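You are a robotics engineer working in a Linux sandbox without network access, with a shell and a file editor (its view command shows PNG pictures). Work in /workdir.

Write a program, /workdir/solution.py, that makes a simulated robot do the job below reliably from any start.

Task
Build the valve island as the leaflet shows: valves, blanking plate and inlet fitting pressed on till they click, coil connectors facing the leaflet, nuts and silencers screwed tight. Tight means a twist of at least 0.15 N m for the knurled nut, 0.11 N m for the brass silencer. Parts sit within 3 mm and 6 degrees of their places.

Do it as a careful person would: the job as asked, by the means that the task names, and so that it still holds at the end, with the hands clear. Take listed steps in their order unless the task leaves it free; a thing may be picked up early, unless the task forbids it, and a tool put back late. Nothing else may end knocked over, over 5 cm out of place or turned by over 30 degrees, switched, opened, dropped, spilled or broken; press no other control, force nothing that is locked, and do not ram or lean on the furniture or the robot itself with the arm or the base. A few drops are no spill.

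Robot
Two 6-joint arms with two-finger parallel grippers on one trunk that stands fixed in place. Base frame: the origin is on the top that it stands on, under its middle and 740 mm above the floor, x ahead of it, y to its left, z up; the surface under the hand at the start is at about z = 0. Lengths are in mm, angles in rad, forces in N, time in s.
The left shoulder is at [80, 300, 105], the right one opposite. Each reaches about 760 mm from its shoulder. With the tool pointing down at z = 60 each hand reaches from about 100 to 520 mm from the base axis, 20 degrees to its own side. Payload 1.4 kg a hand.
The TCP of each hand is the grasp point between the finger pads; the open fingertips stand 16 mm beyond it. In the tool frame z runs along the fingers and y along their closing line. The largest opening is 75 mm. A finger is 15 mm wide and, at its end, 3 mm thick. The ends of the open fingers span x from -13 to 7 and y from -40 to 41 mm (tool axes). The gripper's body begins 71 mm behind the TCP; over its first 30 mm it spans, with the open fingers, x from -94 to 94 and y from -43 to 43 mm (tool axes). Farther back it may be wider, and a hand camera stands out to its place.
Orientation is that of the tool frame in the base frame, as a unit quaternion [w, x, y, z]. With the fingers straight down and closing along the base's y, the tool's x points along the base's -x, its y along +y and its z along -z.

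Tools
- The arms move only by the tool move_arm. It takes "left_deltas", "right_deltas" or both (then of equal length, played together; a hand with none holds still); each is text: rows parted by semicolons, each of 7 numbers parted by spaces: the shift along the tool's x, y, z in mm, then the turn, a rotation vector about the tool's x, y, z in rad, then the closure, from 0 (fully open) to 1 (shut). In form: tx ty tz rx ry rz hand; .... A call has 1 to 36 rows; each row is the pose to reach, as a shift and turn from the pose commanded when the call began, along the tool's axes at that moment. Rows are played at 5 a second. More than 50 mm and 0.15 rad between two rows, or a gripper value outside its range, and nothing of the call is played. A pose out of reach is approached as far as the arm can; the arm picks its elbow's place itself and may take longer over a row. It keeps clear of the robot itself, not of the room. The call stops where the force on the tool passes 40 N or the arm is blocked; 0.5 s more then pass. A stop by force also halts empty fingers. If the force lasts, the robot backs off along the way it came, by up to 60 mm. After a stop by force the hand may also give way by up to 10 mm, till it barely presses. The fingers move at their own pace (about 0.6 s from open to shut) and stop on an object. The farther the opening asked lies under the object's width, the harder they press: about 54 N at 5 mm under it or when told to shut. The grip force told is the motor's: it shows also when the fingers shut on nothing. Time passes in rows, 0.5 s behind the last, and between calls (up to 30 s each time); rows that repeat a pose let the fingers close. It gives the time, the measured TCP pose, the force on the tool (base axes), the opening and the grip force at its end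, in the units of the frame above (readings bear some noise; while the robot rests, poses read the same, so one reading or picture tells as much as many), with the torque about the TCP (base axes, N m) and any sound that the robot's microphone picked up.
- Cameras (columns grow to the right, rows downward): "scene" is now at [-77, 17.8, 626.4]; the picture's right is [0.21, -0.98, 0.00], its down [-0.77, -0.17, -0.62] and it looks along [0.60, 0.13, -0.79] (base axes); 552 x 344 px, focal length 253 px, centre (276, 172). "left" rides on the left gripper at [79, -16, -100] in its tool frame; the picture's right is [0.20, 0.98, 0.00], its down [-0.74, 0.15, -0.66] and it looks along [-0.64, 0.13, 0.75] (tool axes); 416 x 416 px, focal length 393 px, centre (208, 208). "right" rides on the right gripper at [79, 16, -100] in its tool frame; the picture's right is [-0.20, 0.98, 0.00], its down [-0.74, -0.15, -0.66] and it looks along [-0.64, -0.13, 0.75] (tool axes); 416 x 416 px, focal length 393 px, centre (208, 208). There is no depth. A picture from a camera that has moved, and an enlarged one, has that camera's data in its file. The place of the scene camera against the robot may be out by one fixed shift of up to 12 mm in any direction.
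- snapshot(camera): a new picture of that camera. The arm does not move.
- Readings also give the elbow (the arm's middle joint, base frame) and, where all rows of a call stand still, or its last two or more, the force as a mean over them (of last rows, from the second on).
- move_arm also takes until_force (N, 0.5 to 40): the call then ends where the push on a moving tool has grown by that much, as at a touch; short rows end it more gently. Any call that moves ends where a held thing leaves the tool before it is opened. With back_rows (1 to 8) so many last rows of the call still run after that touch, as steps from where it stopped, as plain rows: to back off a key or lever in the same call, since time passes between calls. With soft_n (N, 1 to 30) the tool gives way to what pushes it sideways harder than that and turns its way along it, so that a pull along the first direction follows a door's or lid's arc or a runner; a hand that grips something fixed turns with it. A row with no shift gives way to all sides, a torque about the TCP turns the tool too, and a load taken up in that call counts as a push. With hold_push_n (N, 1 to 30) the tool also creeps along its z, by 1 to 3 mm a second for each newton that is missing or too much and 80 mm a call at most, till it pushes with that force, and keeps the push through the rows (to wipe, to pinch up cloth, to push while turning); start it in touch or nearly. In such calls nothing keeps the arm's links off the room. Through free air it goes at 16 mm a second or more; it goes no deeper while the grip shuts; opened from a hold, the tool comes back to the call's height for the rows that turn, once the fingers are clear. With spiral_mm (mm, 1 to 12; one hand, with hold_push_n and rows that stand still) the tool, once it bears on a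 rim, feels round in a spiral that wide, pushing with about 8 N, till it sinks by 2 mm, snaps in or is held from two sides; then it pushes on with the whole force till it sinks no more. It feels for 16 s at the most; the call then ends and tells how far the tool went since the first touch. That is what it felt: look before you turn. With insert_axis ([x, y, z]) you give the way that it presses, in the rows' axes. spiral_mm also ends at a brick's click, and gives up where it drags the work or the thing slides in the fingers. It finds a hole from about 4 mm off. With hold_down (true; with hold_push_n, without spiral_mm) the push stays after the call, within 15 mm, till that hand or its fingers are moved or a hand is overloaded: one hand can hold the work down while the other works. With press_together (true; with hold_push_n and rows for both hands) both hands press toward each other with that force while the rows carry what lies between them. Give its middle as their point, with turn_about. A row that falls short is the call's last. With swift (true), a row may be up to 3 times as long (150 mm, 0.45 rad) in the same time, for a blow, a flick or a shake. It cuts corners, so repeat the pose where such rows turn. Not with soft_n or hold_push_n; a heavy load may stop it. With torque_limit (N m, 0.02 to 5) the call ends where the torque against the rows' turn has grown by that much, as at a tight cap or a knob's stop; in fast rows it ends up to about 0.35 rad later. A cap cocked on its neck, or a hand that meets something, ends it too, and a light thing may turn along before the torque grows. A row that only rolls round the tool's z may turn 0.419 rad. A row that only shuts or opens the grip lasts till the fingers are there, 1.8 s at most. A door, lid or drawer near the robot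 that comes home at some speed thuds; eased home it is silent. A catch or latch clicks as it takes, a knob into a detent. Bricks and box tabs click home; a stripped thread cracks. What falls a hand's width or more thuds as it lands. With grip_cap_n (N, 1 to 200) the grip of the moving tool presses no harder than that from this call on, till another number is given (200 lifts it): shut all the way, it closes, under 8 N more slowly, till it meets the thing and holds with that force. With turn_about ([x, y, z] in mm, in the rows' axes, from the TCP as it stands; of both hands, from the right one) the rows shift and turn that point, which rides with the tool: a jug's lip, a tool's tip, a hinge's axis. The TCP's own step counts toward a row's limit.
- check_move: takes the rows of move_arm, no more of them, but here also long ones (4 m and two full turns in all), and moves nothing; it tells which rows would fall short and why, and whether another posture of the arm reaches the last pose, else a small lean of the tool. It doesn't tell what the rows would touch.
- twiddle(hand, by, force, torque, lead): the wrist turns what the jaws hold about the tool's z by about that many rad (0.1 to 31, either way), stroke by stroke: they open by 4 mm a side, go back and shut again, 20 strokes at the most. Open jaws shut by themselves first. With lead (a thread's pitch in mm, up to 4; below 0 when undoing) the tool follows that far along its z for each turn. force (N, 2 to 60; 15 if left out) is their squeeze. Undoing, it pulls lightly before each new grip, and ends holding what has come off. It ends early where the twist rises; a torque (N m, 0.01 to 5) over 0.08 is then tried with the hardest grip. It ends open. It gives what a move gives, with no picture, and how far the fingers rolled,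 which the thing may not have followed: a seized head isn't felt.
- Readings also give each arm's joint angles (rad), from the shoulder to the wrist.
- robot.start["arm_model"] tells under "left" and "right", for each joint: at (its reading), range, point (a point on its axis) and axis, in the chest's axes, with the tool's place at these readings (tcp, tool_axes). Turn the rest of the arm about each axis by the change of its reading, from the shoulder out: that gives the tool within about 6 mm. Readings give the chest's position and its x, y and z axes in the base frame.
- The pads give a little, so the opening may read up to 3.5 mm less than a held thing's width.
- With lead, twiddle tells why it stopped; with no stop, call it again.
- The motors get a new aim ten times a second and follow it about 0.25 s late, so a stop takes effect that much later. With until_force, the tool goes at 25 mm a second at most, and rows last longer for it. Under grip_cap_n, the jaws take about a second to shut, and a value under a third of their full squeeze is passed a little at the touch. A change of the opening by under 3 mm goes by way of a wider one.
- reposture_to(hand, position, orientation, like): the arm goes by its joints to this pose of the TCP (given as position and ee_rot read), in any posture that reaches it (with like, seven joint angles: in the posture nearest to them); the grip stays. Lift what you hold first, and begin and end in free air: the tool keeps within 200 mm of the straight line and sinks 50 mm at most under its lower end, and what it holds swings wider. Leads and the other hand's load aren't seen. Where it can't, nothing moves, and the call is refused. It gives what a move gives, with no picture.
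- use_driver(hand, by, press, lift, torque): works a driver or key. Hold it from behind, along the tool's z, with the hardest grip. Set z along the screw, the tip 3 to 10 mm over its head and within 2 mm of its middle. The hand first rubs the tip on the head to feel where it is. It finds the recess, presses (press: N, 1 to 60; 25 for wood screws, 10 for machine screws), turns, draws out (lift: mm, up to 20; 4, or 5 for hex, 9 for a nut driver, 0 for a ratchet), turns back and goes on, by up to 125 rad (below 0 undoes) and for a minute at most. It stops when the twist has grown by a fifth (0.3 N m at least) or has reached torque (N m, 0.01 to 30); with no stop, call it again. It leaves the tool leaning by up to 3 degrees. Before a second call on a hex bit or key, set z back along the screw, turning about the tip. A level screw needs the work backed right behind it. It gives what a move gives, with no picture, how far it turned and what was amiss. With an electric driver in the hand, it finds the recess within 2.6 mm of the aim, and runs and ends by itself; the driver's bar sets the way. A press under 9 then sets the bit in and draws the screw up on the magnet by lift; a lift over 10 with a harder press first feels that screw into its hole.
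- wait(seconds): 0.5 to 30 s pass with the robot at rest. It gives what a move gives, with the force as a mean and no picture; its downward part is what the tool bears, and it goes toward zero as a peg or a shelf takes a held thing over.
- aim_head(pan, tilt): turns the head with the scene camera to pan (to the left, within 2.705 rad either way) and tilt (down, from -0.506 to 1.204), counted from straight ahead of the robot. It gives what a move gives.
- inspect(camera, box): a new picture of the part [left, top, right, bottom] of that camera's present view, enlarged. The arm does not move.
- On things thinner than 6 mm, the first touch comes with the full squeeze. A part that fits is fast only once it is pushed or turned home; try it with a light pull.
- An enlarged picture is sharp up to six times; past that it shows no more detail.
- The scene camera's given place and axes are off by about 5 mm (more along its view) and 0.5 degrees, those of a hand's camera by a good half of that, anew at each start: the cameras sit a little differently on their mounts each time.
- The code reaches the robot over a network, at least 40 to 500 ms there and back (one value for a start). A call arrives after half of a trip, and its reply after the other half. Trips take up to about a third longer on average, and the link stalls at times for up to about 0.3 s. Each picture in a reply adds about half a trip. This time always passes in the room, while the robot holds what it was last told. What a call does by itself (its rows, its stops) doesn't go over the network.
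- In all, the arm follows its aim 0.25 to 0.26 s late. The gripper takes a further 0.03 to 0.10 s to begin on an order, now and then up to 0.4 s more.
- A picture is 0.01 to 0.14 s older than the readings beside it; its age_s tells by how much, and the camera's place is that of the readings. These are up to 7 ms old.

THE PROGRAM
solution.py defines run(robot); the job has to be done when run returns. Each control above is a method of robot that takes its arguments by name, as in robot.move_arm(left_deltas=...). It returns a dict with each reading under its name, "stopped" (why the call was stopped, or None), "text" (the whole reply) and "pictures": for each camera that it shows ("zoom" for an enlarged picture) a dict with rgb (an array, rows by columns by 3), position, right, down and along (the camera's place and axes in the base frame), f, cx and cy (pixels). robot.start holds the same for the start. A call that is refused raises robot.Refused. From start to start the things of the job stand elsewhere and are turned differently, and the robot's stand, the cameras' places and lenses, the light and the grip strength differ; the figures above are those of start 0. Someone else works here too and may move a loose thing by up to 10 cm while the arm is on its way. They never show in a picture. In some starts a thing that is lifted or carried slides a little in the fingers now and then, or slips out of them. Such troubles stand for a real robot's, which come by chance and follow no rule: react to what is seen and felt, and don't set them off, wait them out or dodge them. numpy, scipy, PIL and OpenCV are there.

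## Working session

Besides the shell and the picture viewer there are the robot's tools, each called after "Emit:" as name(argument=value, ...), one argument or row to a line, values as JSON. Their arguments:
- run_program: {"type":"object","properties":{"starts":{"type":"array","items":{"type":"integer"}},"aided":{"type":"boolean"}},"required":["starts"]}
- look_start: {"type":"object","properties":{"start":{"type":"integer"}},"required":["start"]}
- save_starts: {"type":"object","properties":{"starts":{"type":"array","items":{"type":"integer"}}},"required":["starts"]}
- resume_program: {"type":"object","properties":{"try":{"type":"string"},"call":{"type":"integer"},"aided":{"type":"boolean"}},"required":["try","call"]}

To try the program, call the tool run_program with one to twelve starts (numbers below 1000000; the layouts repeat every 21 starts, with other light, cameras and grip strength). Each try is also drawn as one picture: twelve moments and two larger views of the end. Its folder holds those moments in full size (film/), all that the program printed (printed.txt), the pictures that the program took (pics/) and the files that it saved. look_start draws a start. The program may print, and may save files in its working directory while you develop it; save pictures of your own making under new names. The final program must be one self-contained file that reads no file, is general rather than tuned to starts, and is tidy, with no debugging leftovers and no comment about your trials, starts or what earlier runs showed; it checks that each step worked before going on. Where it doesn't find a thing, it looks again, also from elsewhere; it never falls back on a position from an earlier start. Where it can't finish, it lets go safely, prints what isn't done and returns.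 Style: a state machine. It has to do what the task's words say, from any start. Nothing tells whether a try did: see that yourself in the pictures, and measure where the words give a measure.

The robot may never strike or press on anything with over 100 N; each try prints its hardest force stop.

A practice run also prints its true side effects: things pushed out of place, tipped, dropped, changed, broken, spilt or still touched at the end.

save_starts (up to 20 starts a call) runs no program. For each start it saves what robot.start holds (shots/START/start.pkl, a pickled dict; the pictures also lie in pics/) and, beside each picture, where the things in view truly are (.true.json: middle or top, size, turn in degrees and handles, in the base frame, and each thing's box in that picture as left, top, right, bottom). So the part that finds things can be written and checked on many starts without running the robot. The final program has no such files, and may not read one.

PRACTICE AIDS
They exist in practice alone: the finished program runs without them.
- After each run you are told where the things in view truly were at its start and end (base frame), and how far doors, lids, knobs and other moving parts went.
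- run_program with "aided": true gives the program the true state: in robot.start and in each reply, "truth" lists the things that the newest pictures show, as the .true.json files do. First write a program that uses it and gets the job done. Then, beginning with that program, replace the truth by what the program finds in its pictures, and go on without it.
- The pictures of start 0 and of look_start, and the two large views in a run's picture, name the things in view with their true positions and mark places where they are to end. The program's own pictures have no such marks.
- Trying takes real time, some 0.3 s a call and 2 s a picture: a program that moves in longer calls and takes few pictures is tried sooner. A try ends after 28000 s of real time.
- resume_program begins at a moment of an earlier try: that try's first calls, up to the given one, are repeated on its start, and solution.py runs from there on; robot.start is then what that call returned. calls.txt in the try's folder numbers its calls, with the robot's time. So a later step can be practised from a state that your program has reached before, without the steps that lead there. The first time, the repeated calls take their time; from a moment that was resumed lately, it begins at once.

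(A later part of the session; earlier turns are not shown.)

View /workdir/tmp/a.png

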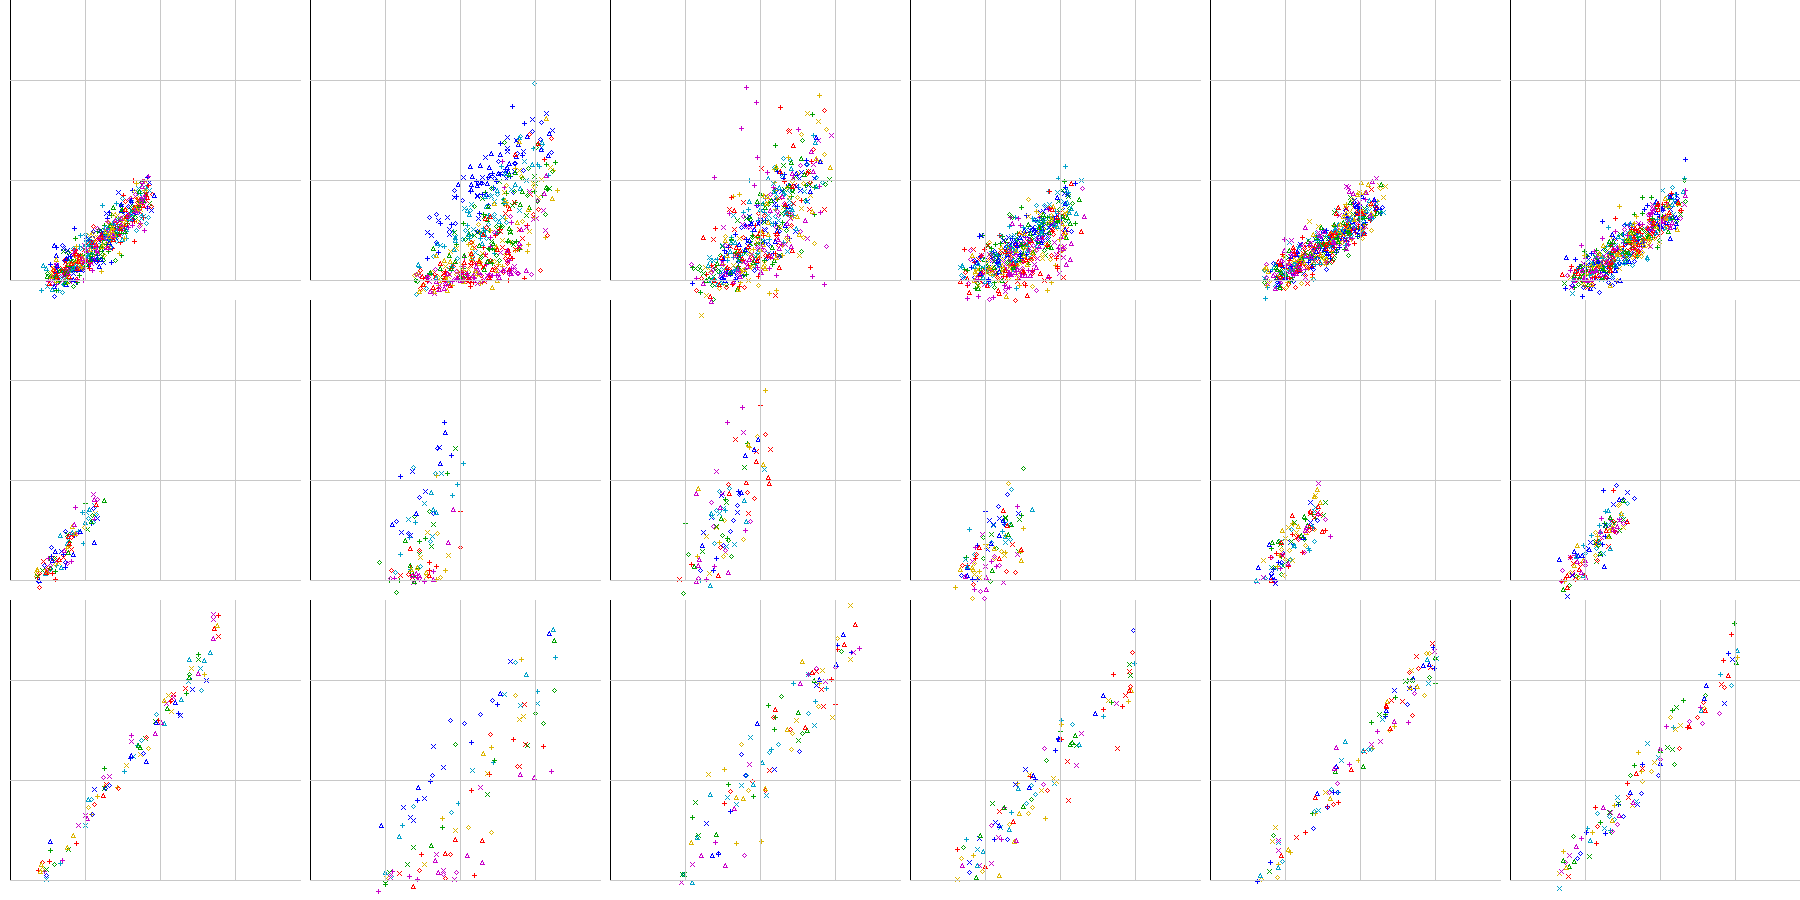

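```bash
cd /workdir; ls; wc -l src/*
```

```text
__pycache__
build.py
calib.py
dev.py
devtail.py
dv.py
e13
ed.py
lg
lib.py
mont.py
pics
probe.py
rect.py
runs
shots
solution.py
src
start0
t1.py
t10.py
t11.py
t12.py
t13.py
t14.py
t15.py
t16.py
t2.py
t3.py
t4.py
t5.py
t6.py
t7.py
t8.py
t9.py
tm.py
tmp
x_sysid.py
   110 src/a_geom.py
   138 src/b_shapes.py
    91 src/c_parts.py
   207 src/d_fit.py
   320 src/e_arm.py
   124 src/f_see.py
   207 src/g_parts.py
   116 src/h_world.py
   283 src/i_plan.py
   171 src/j_skills.py
   436 src/k_job.py
  2203 total
```

```bash
cd /workdir; cat src/a_geom.py src/e_arm.py
```

```text
"""Builds the valve island that the leaflet shows.

Lengths are in mm, angles in rad, poses are 4 x 4 matrices. The job is a state machine (class Job, at the
end of the file); above it stand the shapes, the vision, the arms and the planning that it uses.
"""
import collections
import enum
import functools
import itertools
import math

import cv2
import numpy as np

cv2.setNumThreads(1)

# ----------------------------------------------------------------------------------------------------------
# Poses
# ----------------------------------------------------------------------------------------------------------

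DEG = math.pi / 180
UP = np.array([0.0, 0.0, 1.0])


def rx(a):
    c, s = math.cos(a), math.sin(a)
    return np.array([[1, 0, 0], [0, c, -s], [0, s, c]])


def ry(a):
    c, s = math.cos(a), math.sin(a)
    return np.array([[c, 0, s], [0, 1, 0], [-s, 0, c]])


def rz(a):
    c, s = math.cos(a), math.sin(a)
    return np.array([[c, -s, 0], [s, c, 0], [0, 0, 1]])


def rot(vector):
    return cv2.Rodrigues(np.asarray(vector, float))[0]


def rotvec(T):
    """Rotation vector of a pose or rotation matrix, exact for small angles too."""
    R = T[:3, :3]
    axis = np.array([R[2, 1] - R[1, 2], R[0, 2] - R[2, 0], R[1, 0] - R[0, 1]]) / 2
    sine, cosine = norm(axis), (np.trace(R) - 1) / 2
    if cosine < -0.9:
        return cv2.Rodrigues(np.ascontiguousarray(R))[0].ravel()
    return axis * (math.atan2(sine, cosine) / sine) if sine > 1e-12 else axis


def pose(R=None, p=(0, 0, 0)):
    T = np.eye(4)
    if R is not None:
        T[:3, :3] = R
    T[:3, 3] = p
    return T


def shift(x=0.0, y=0.0, z=0.0):
    return pose(None, (x, y, z))


def inv(T):
    return pose(T[:3, :3].T, -T[:3, :3].T @ T[:3, 3])


def apply(T, points):
    return np.asarray(points, float) @ T[:3, :3].T + T[:3, 3]


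def norm(v):
    return np.sqrt(np.sum(np.square(v), axis=-1))


def unit(v):
    return v / np.maximum(norm(v), 1e-12)[..., None]


def wrap(a):
    return (a + math.pi) % (2 * math.pi) - math.pi


def yaw_of(T):
    return math.atan2(T[1, 0], T[0, 0])


def nudge(T, d):
    """T shifted by d[:3] and turned about its own origin by d[3:], both in the outer frame's axes."""
    return pose(rot(d[3:]) @ T[:3, :3], T[:3, 3] + d[:3])


def offset(T, origin):
    """The d for which nudge(origin, d) is T."""
    return np.r_[T[:3, 3] - origin[:3, 3], rotvec(T[:3, :3] @ origin[:3, :3].T)]


def spun_like(T, model):
    """T turned about its own z till its x lies as near as it can to that of the model."""
    return T @ pose(rz(yaw_of(inv(T) @ model)))


def align(a, b):
    """The least rotation that takes the unit vector a to b."""
    axis = np.cross(a, b)
    return rot(unit(axis) * math.atan2(norm(axis), a @ b))


# ----------------------------------------------------------------------------------------------------------
# The arms
# ----------------------------------------------------------------------------------------------------------

UPPER_ARM, FOREARM, FOREARM_BEND, WRIST_LINK = 264.0, math.hypot(245, 60), math.atan2(60, 245), 74.0
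SHOULDER_OUT, SHOULDER_UP = 20.0, 105.0
WRIST_TO_TCP = np.array([44.0, 0.0, 166.3])
FULL_OPENING = 75.0

# What separates the true arm from its motors: six joint offsets, a shift and a tilt of its foot against the head
# camera's view, and the sag of the three pitch joints. The robot's readings are set to be right in one posture.
ERROR_USUAL = np.r_[0, 0, 0, -4.5 * DEG, np.zeros(10)]
ERROR_SPREAD = np.r_[np.array([1, 1, 1, 2.5, 1.5, 1.5]) * DEG, 9, 9, 5, np.array([0.4, 0.4, 0.4, 0.4, 0.5]) * DEG]
TRUE_POSTURE = np.array([0.0, 0.44, 1.33, 1.38, 0.0, 0.0])

# The joints are springs (N mm per rad) with friction: they stop short of their aim, and a pulse must pass a floor.
STIFFNESS = np.array([80, 80, 80, 40, 10, 6]) * 1000.0
FRICTION_LAG = np.array([0.33, 0.95, 1.0, 0.62, 0.62, 0.65]) * DEG
PULSE_FLOOR, PULSE_GAIN = np.array([0.5, 1.6, 1.3, 0.8, 0.85, 0.85]) * DEG, np.array([1.3, 1.8, 1.5, 1.9, 2.2, 2.1])


class Trouble(Exception):
    """A step did not work; the state machine decides what to do about it."""


def quaternion_matrix(q):
    q = np.asarray(q, float)
    return rot(unit(q[1:]) * 2 * math.atan2(norm(q[1:]), q[0]))


def matrix_quaternion(T):
    v = rotvec(T)
    return [math.cos(norm(v) / 2), *map(float, unit(v) * math.sin(norm(v) / 2))]


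class Arm:
    """One arm. Its joints q are: azimuth, shoulder, elbow, wrist pitch, wrist swing and roll, alike on both sides."""

    def __init__(self, robot, side):
        self.robot, self.side = robot, side
        self.sign = -1 if side == "left" else 1
        self.foot = np.r_[robot.start["arm_model"][side]["point"][0][:2], 0.0]
        ranges = np.array(robot.start["arm_model"][side]["range"])[[0, 1, 3, 4, 5, 6]]
        ranges[0], ranges[4] = np.sort(self.sign * ranges[0]), ranges[4] - math.pi / 2
        self.low, self.high = ranges.T
        self.errors, self.bias = ERROR_USUAL.copy(), self.reading_bias(ERROR_USUAL)
        self.sightings = []
        self.opening, self.heard = FULL_OPENING, ""
        self.table, self.load, self.calibrated = None, None, False
        self.note(robot.start)
        self.commanded, self.first_azimuth = self.told, self.q[0]
        self.mount = self.told_mount = inv(self.told) @ Picture(robot.start["pictures"][side]).camera

    # Kinematics

    def link_poses(self, q):
        """The upper arm at the shoulder, the forearm at the elbow, the wrist, and the tool."""
        turn = rz(q[0])
        upper = pose(turn @ ry(q[1]), self.foot + turn @ [SHOULDER_OUT, 0, SHOULDER_UP])
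        fore = upper @ pose(ry(q[2]), (0, 0, UPPER_ARM))
        wrist = fore @ pose(ry(q[3]), (-FOREARM * math.sin(FOREARM_BEND), 0, FOREARM * math.cos(FOREARM_BEND)))
        hand = rx(q[4]) @ rz(q[5])
        return upper, fore, wrist, wrist @ pose(hand, hand @ WRIST_TO_TCP + WRIST_LINK * UP)

    def tool_pose(self, q):
        return self.link_poses(q)[3]

    def joints_for(self, T):
        """The inverse of tool_pose, for one pose or many; where one is out of reach, the arm stretches toward it."""
        x, y, z = (T[..., :3, 3] - T[..., :3, :3] @ WRIST_TO_TCP - self.foot).T
        radius, rows = np.hypot(x, y), np.swapaxes(T.T, 0, 1)
        ahead, aside = (x * rows[0] + y * rows[1]) / radius, (x * rows[1] - y * rows[0]) / radius
        pitch = np.arctan2(ahead[2], rows[2, 2]) % (2 * math.pi)
        out, up = radius - SHOULDER_OUT - WRIST_LINK * np.sin(pitch), z - SHOULDER_UP - WRIST_LINK * np.cos(pitch)
        cosine = (out * out + up * up - UPPER_ARM ** 2 - FOREARM ** 2) / (2 * UPPER_ARM * FOREARM)
        bend = np.arccos(np.clip(cosine, -1, 1))
        shoulder = np.arctan2(out, up) - np.arctan2(FOREARM * np.sin(bend), UPPER_ARM + FOREARM * np.cos(bend))
        elbow = bend + FOREARM_BEND
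        return np.array([np.arctan2(y, x), shoulder, elbow, pitch - shoulder - elbow,
                         -np.arcsin(np.clip(aside[2], -1, 1)), np.arctan2(aside[0], aside[1])]).T

    @staticmethod
    def joint_errors(q, errors):
        levers = np.sin(np.cumsum(q[..., 1:4], -1) - [0, FOREARM_BEND, 0]) - [0, 1, 0]
        loads = levers @ np.array([[1, 0, 0], [0.5, 1, 0], [0.2, 0.4, 1]])
        return errors[:6] + (errors[11:] * loads) @ np.eye(3, 6, 1)

    def foot_error(self, errors):
        R = rx(errors[9]) @ ry(errors[10])
        return pose(R, self.foot + errors[6:9] - R @ self.foot)

    def reading_bias(self, errors):
        """The shift from the tool's pose as told to where the motors alone would put it."""
        q = TRUE_POSTURE
        return shift(*(self.tool_pose(q) - self.tool_pose(q + self.joint_errors(q, errors)))[:3, 3])

    def true_pose(self, q, errors=None):
        errors = self.errors if errors is None else errors
        return self.foot_error(errors) @ self.tool_pose(q + self.joint_errors(q, errors))

    def postures(self, T):
        """The joints that truly bring the tool to one pose or many, and the least room that they have to their ends."""
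        true = self.joints_for(inv(self.foot_error(self.errors)) @ T)
        q = true - self.joint_errors(true - self.errors[:6], self.errors)
        to_straight = np.minimum(true, q)[..., 2] - FOREARM_BEND
        return q, np.minimum(np.minimum(q - self.low, self.high - q).min(-1), to_straight / 4 - DEG)

    def solve(self, T, margin=DEG):
        q, room = self.postures(T)
        if np.min(room) < margin:
            raise Trouble("a pose is out of reach")
        return q

    def above(self, T, heights):
        """Postures at these heights over the pose T; the tool leans away from the arm's foot where it has to."""
        across = np.cross(unit((T[:3, 3] - self.foot) * [1, 1, 0]), UP)
        leaning = np.array([nudge(T, np.r_[0, 0, 0, across * lean * DEG]) for lean in range(45)])
        options = (self.postures(shift(z=height) @ leaning) for height in heights)
        return [q[np.argmax(np.minimum(room, 2.5 * DEG))] for q, room in options]

    def body(self, q, opening):
        """The shapes of the fingers, the gripper, the camera, the wrist, the forearm and the upper arm."""
        poses = self.foot_error(self.errors) @ np.array(self.link_poses(q + self.joint_errors(q, self.errors)))
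        hand = (finger_shape(round(opening)), GRIPPER, CAMERAS[self.side])
        return [(shape, poses[3]) for shape in hand] + list(zip(LINKS, poses))[::-1]

    def jacobian(self, q, point=(0, 0, 0)):
        """Shift of a point of the tool, and turn of the tool, for each joint."""
        at = shift(*point)
        here = self.true_pose(q) @ at
        return np.array([offset(self.true_pose(q + d) @ at, here) for d in 1e-5 * np.eye(6)]).T / 1e-5

    @property
    def q(self):
        return self.joints_for(self.bias @ self.told)

    @property
    def aim(self):
        return self.joints_for(self.bias @ self.commanded)

    @property
    def tool(self):
        return self.true_pose(self.q)

    def learn(self, tool, spread):
        """Takes in where the camera says that the tool truly is, and fits the arm's errors to all such sightings."""
        spread = spread + np.diag(np.array([0.8, 0.8, 0.8, 0.004, 0.004, 0.004]) ** 2)
        others = [s for s in self.sightings if norm(offset(s[0], self.told) * [1, 1, 1, 200, 200, 200]) > 20]
        self.sightings = others[:4] + others[4:][-12:] + [(self.told, tool, np.linalg.inv(np.linalg.cholesky(spread)))]

        def misses(scaled):
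            errors = ERROR_USUAL + scaled * ERROR_SPREAD
            bias = self.reading_bias(errors)
            return np.array([white @ offset(T, self.true_pose(self.joints_for(bias @ told), errors))
                             for told, T, white in self.sightings])

        scaled = (self.errors - ERROR_USUAL) / ERROR_SPREAD
        for turn in range(3):
            miss = misses(scaled)
            trust = 1 / np.sqrt(1 + (norm(miss) / 6) ** 2) if turn else np.ones(len(miss))
            J = np.array([((misses(scaled + d) - miss) * trust[:, None]).ravel() / 1e-4
                          for d in 1e-4 * np.eye(len(scaled))]).T
            scaled = scaled - np.linalg.solve(J.T @ J + np.eye(len(scaled)),
                                              J.T @ (miss * trust[:, None]).ravel() + scaled)
        self.errors = ERROR_USUAL + scaled * ERROR_SPREAD
        self.bias = self.reading_bias(self.errors)

    # Readings and pictures

    def note(self, reply):
        self.told = pose(quaternion_matrix(reply[self.side + "_ee_rot"]), reply[self.side + "_position"])
        self.width, self.squeeze = reply[self.side + "_gripper_width"], reply[self.side + "_grasp_force"]
        self.force, self.moment = np.array(reply[self.side + "_ft_force"]), np.array(reply[self.side + "_moment"])
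        self.text, self.stopped = reply["text"], reply["stopped"]
        self.heard += "".join(line for line in self.text.lower().splitlines() if line.startswith("heard"))

    def picture(self, points=None, margin=0.0):
        """A picture of the hand's camera, enlarged round these points of the base frame if any are given."""
        if points is None:
            picture = Picture(self.robot.snapshot(camera=self.side)["pictures"][self.side])
        else:
            whole = Picture(self.robot.start["pictures"][self.side], self.tool @ self.mount)
            reply = self.robot.inspect(camera=self.side, box=zoom_box(whole, points, margin))
            picture = Picture(reply["pictures"]["zoom"])
        self.told = picture.camera @ inv(self.told_mount)
        picture.camera = self.tool @ self.mount
        return picture

    def covers(self, margin=1.0):
        """The fingers and their load, as things that hide edges from the hand's camera."""
        load = [(self.load.shape, self.tool @ self.load.T, margin)] if self.load else []
        return [(finger_shape(round(self.width, 1)), self.tool, margin)] + load

    def find_fingers(self):
        """Finds the camera's true place on the hand from the open fingertips."""
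        tool = self.tool
        pictures = [self.picture(apply(tool, [[0, side * self.width / 2, 6]]), 18) for side in (-1, 1)]
        fit = fit_edges(Shape(finger_shape(self.width).solids[:2]), tool, pictures, [3, 3, 3, 1e-5, 1e-5, 1e-5],
                        reach=5, rounds=7)
        trace("finger fit", fit.support)
        show("finger0", pictures[0], [(Shape(finger_shape(self.width).solids[:2]), fit.T)])
        show("finger1", pictures[1], [(Shape(finger_shape(self.width).solids[:2]), fit.T)])
        if fit.support > 0.4:
            self.mount = inv(fit.T) @ tool @ self.mount
        return fit.support > 0.4

    # Moving

    def anchor(self):
        """Makes the pose that the arm stands in the commanded one, so that the next rows start from a known pose."""
        T = self.commanded = inv(self.bias) @ self.tool_pose(np.clip(self.q, self.low + DEG, self.high - DEG))
        try:
            self.note(self.robot.reposture_to(hand=self.side, position=T[:3, 3].tolist(),
                                              orientation=matrix_quaternion(T)))
        except self.robot.Refused:
            return False
        return True

    def rows(self, path, openings):
        back = inv(self.bias @ self.commanded)
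        steps = [back @ self.tool_pose(q) for q in path]
        return "; ".join(" ".join(f"{v:.6f}" for v in (*D[:3, 3], *rotvec(D), 1 - opening / FULL_OPENING))
                         for D, opening in zip(steps, openings))

    def in_steps(self, path, stride=42.0):
        """The path with as many joint postures put between as the length of a row asks for."""
        steps, last = [], self.aim
        for q in path:
            n = 1
            while True:
                between = np.linspace(last, q, n + 1)
                poses = [self.tool_pose(b) for b in between]
                moves = np.array([offset(b, a) for a, b in zip(poses, poses[1:])])
                excess = max(norm(moves[:, :3]).max() / stride, norm(moves[:, 3:]).max() / 0.14)
                if excess <= 1:
                    break
                n = max(n + 1, int(n * excess))
            steps += list(between[1:])
            last = q
        return steps

    def play(self, path, opening=None, stride=42.0, **options):
        """Commands a row of joint postures. False if the arm fell short."""
        steps = self.in_steps([np.clip(q, self.low + 0.004, self.high - 0.004) for q in path], stride)
        wanted = np.atleast_1d(self.opening if opening is None else opening).clip(0, FULL_OPENING)
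        openings = np.r_[wanted, np.full(len(steps) - len(wanted), wanted[-1])]
        for i in range(0, len(steps), 36):
            rows = self.rows(steps[i:i + 36], openings[i:i + 36])
            self.note(self.robot.move_arm(**{self.side + "_deltas": rows}, **options))
            self.commanded = inv(self.bias) @ self.tool_pose(steps[i:i + 36][-1])
            self.opening = float(openings[i:i + 36][-1])
            if self.stopped or "out of reach" in self.text:
                self.commanded = self.told
                if self.stopped:
                    raise Trouble(f"the {self.side} arm was stopped: {self.stopped}")
                return False
        return True

    def settle(self, T, point=(0, 0, 0), across=0.4, along=1.0, turn=1.0 * DEG):
        """Brings a point of the tool to where the pose T has it, within so much across and along the vertical.

        Friction holds a joint against small commands, so it is tapped along by short pulses, and only as many
        joints as the remaining miss needs are moved.
        """
        boost = np.ones(6)
        for _ in range(16):
            miss = offset(T @ shift(*point), self.tool @ shift(*point))
            sideways = 0 if norm(miss[:2]) > 1.0 or norm(miss[3:]) > 0.7 * turn else 4
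            if norm(miss[3:]) > turn:
                joints = [0, 1, 2, 3, 4, 5]
            elif abs(miss[2]) > along:
                joints = [sideways, 1, 3]
            elif norm(miss[:2]) > across:
                joints = [sideways, 3]
            else:
                return True
            q, step = self.q, np.zeros(6)
            J = self.jacobian(q, point)[:len(joints), joints]
            step[joints] = np.linalg.lstsq(J, miss[:len(joints)], rcond=None)[0]
            step *= min(1.0, 2.5 * DEG / np.abs(step).max())
            size = np.abs(step)
            kick = (PULSE_FLOOR * boost * (size > 0.03 * DEG) + PULSE_GAIN * size).clip(0, size + PULSE_FLOOR * 2.4)
            if not self.play([q + np.sign(step) * kick, q + step]):
                return False
            short = (size - (self.q - q) * np.sign(step)) * (size > 0.03 * DEG)
            boost = (boost + (short / (size + 0.1 * DEG)).clip(-1, 1) * 0.22).clip(0.6, 1.8)
        return False

    def line(self, start, end, step):
        """Joint postures along the straight way between two true poses of the tool."""
        d = offset(end, start)
        n = int(max(norm(d[:3]) / step, norm(d[3:]) / 0.1)) + 1
        return self.solve(np.array([nudge(start, d * (i + 1) / n) for i in range(n)]), 0.0)

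    def follow(self, path, **options):
        """Plays a path with each joint sent ahead by what friction holds it back."""
        moves = np.diff([self.q, *path], axis=0)
        ahead = list(path + np.clip(moves / (0.4 * DEG), -1, 1) * FRICTION_LAG * 0.85)
        return self.play(ahead + [ahead[-1], path[-1]], **options)

    def dip(self, depth, point):
        """Lowers a point of the tool by the shoulder alone, which keeps it from drifting sideways; below zero it rises."""
        q, shoulder = self.q, np.eye(6)[1]
        angle = -depth / self.jacobian(q, point)[2, 1]
        shares = np.linspace(0, 1, int(abs(depth) / 2) + 2)[1:]
        self.play([q + shoulder * (np.sign(angle) * FRICTION_LAG[1] + angle * share) for share in shares])

    def pushing(self, q, force, point):
        """The aim with which a point of the tool bears down with this force while the joints stand at q."""
        return q - self.jacobian(q, point)[2] * force / STIFFNESS

    def push(self, force, point):
        aim = self.pushing(self.q, force, point)
        self.play([*np.linspace(self.aim, aim, 4)[1:], aim])

    def grip(self, openings, force=200.0):
        """Moves the fingers through these openings while the joints rest where they are."""
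        return self.play([self.q] * len(openings), openings, grip_cap_n=force)
```

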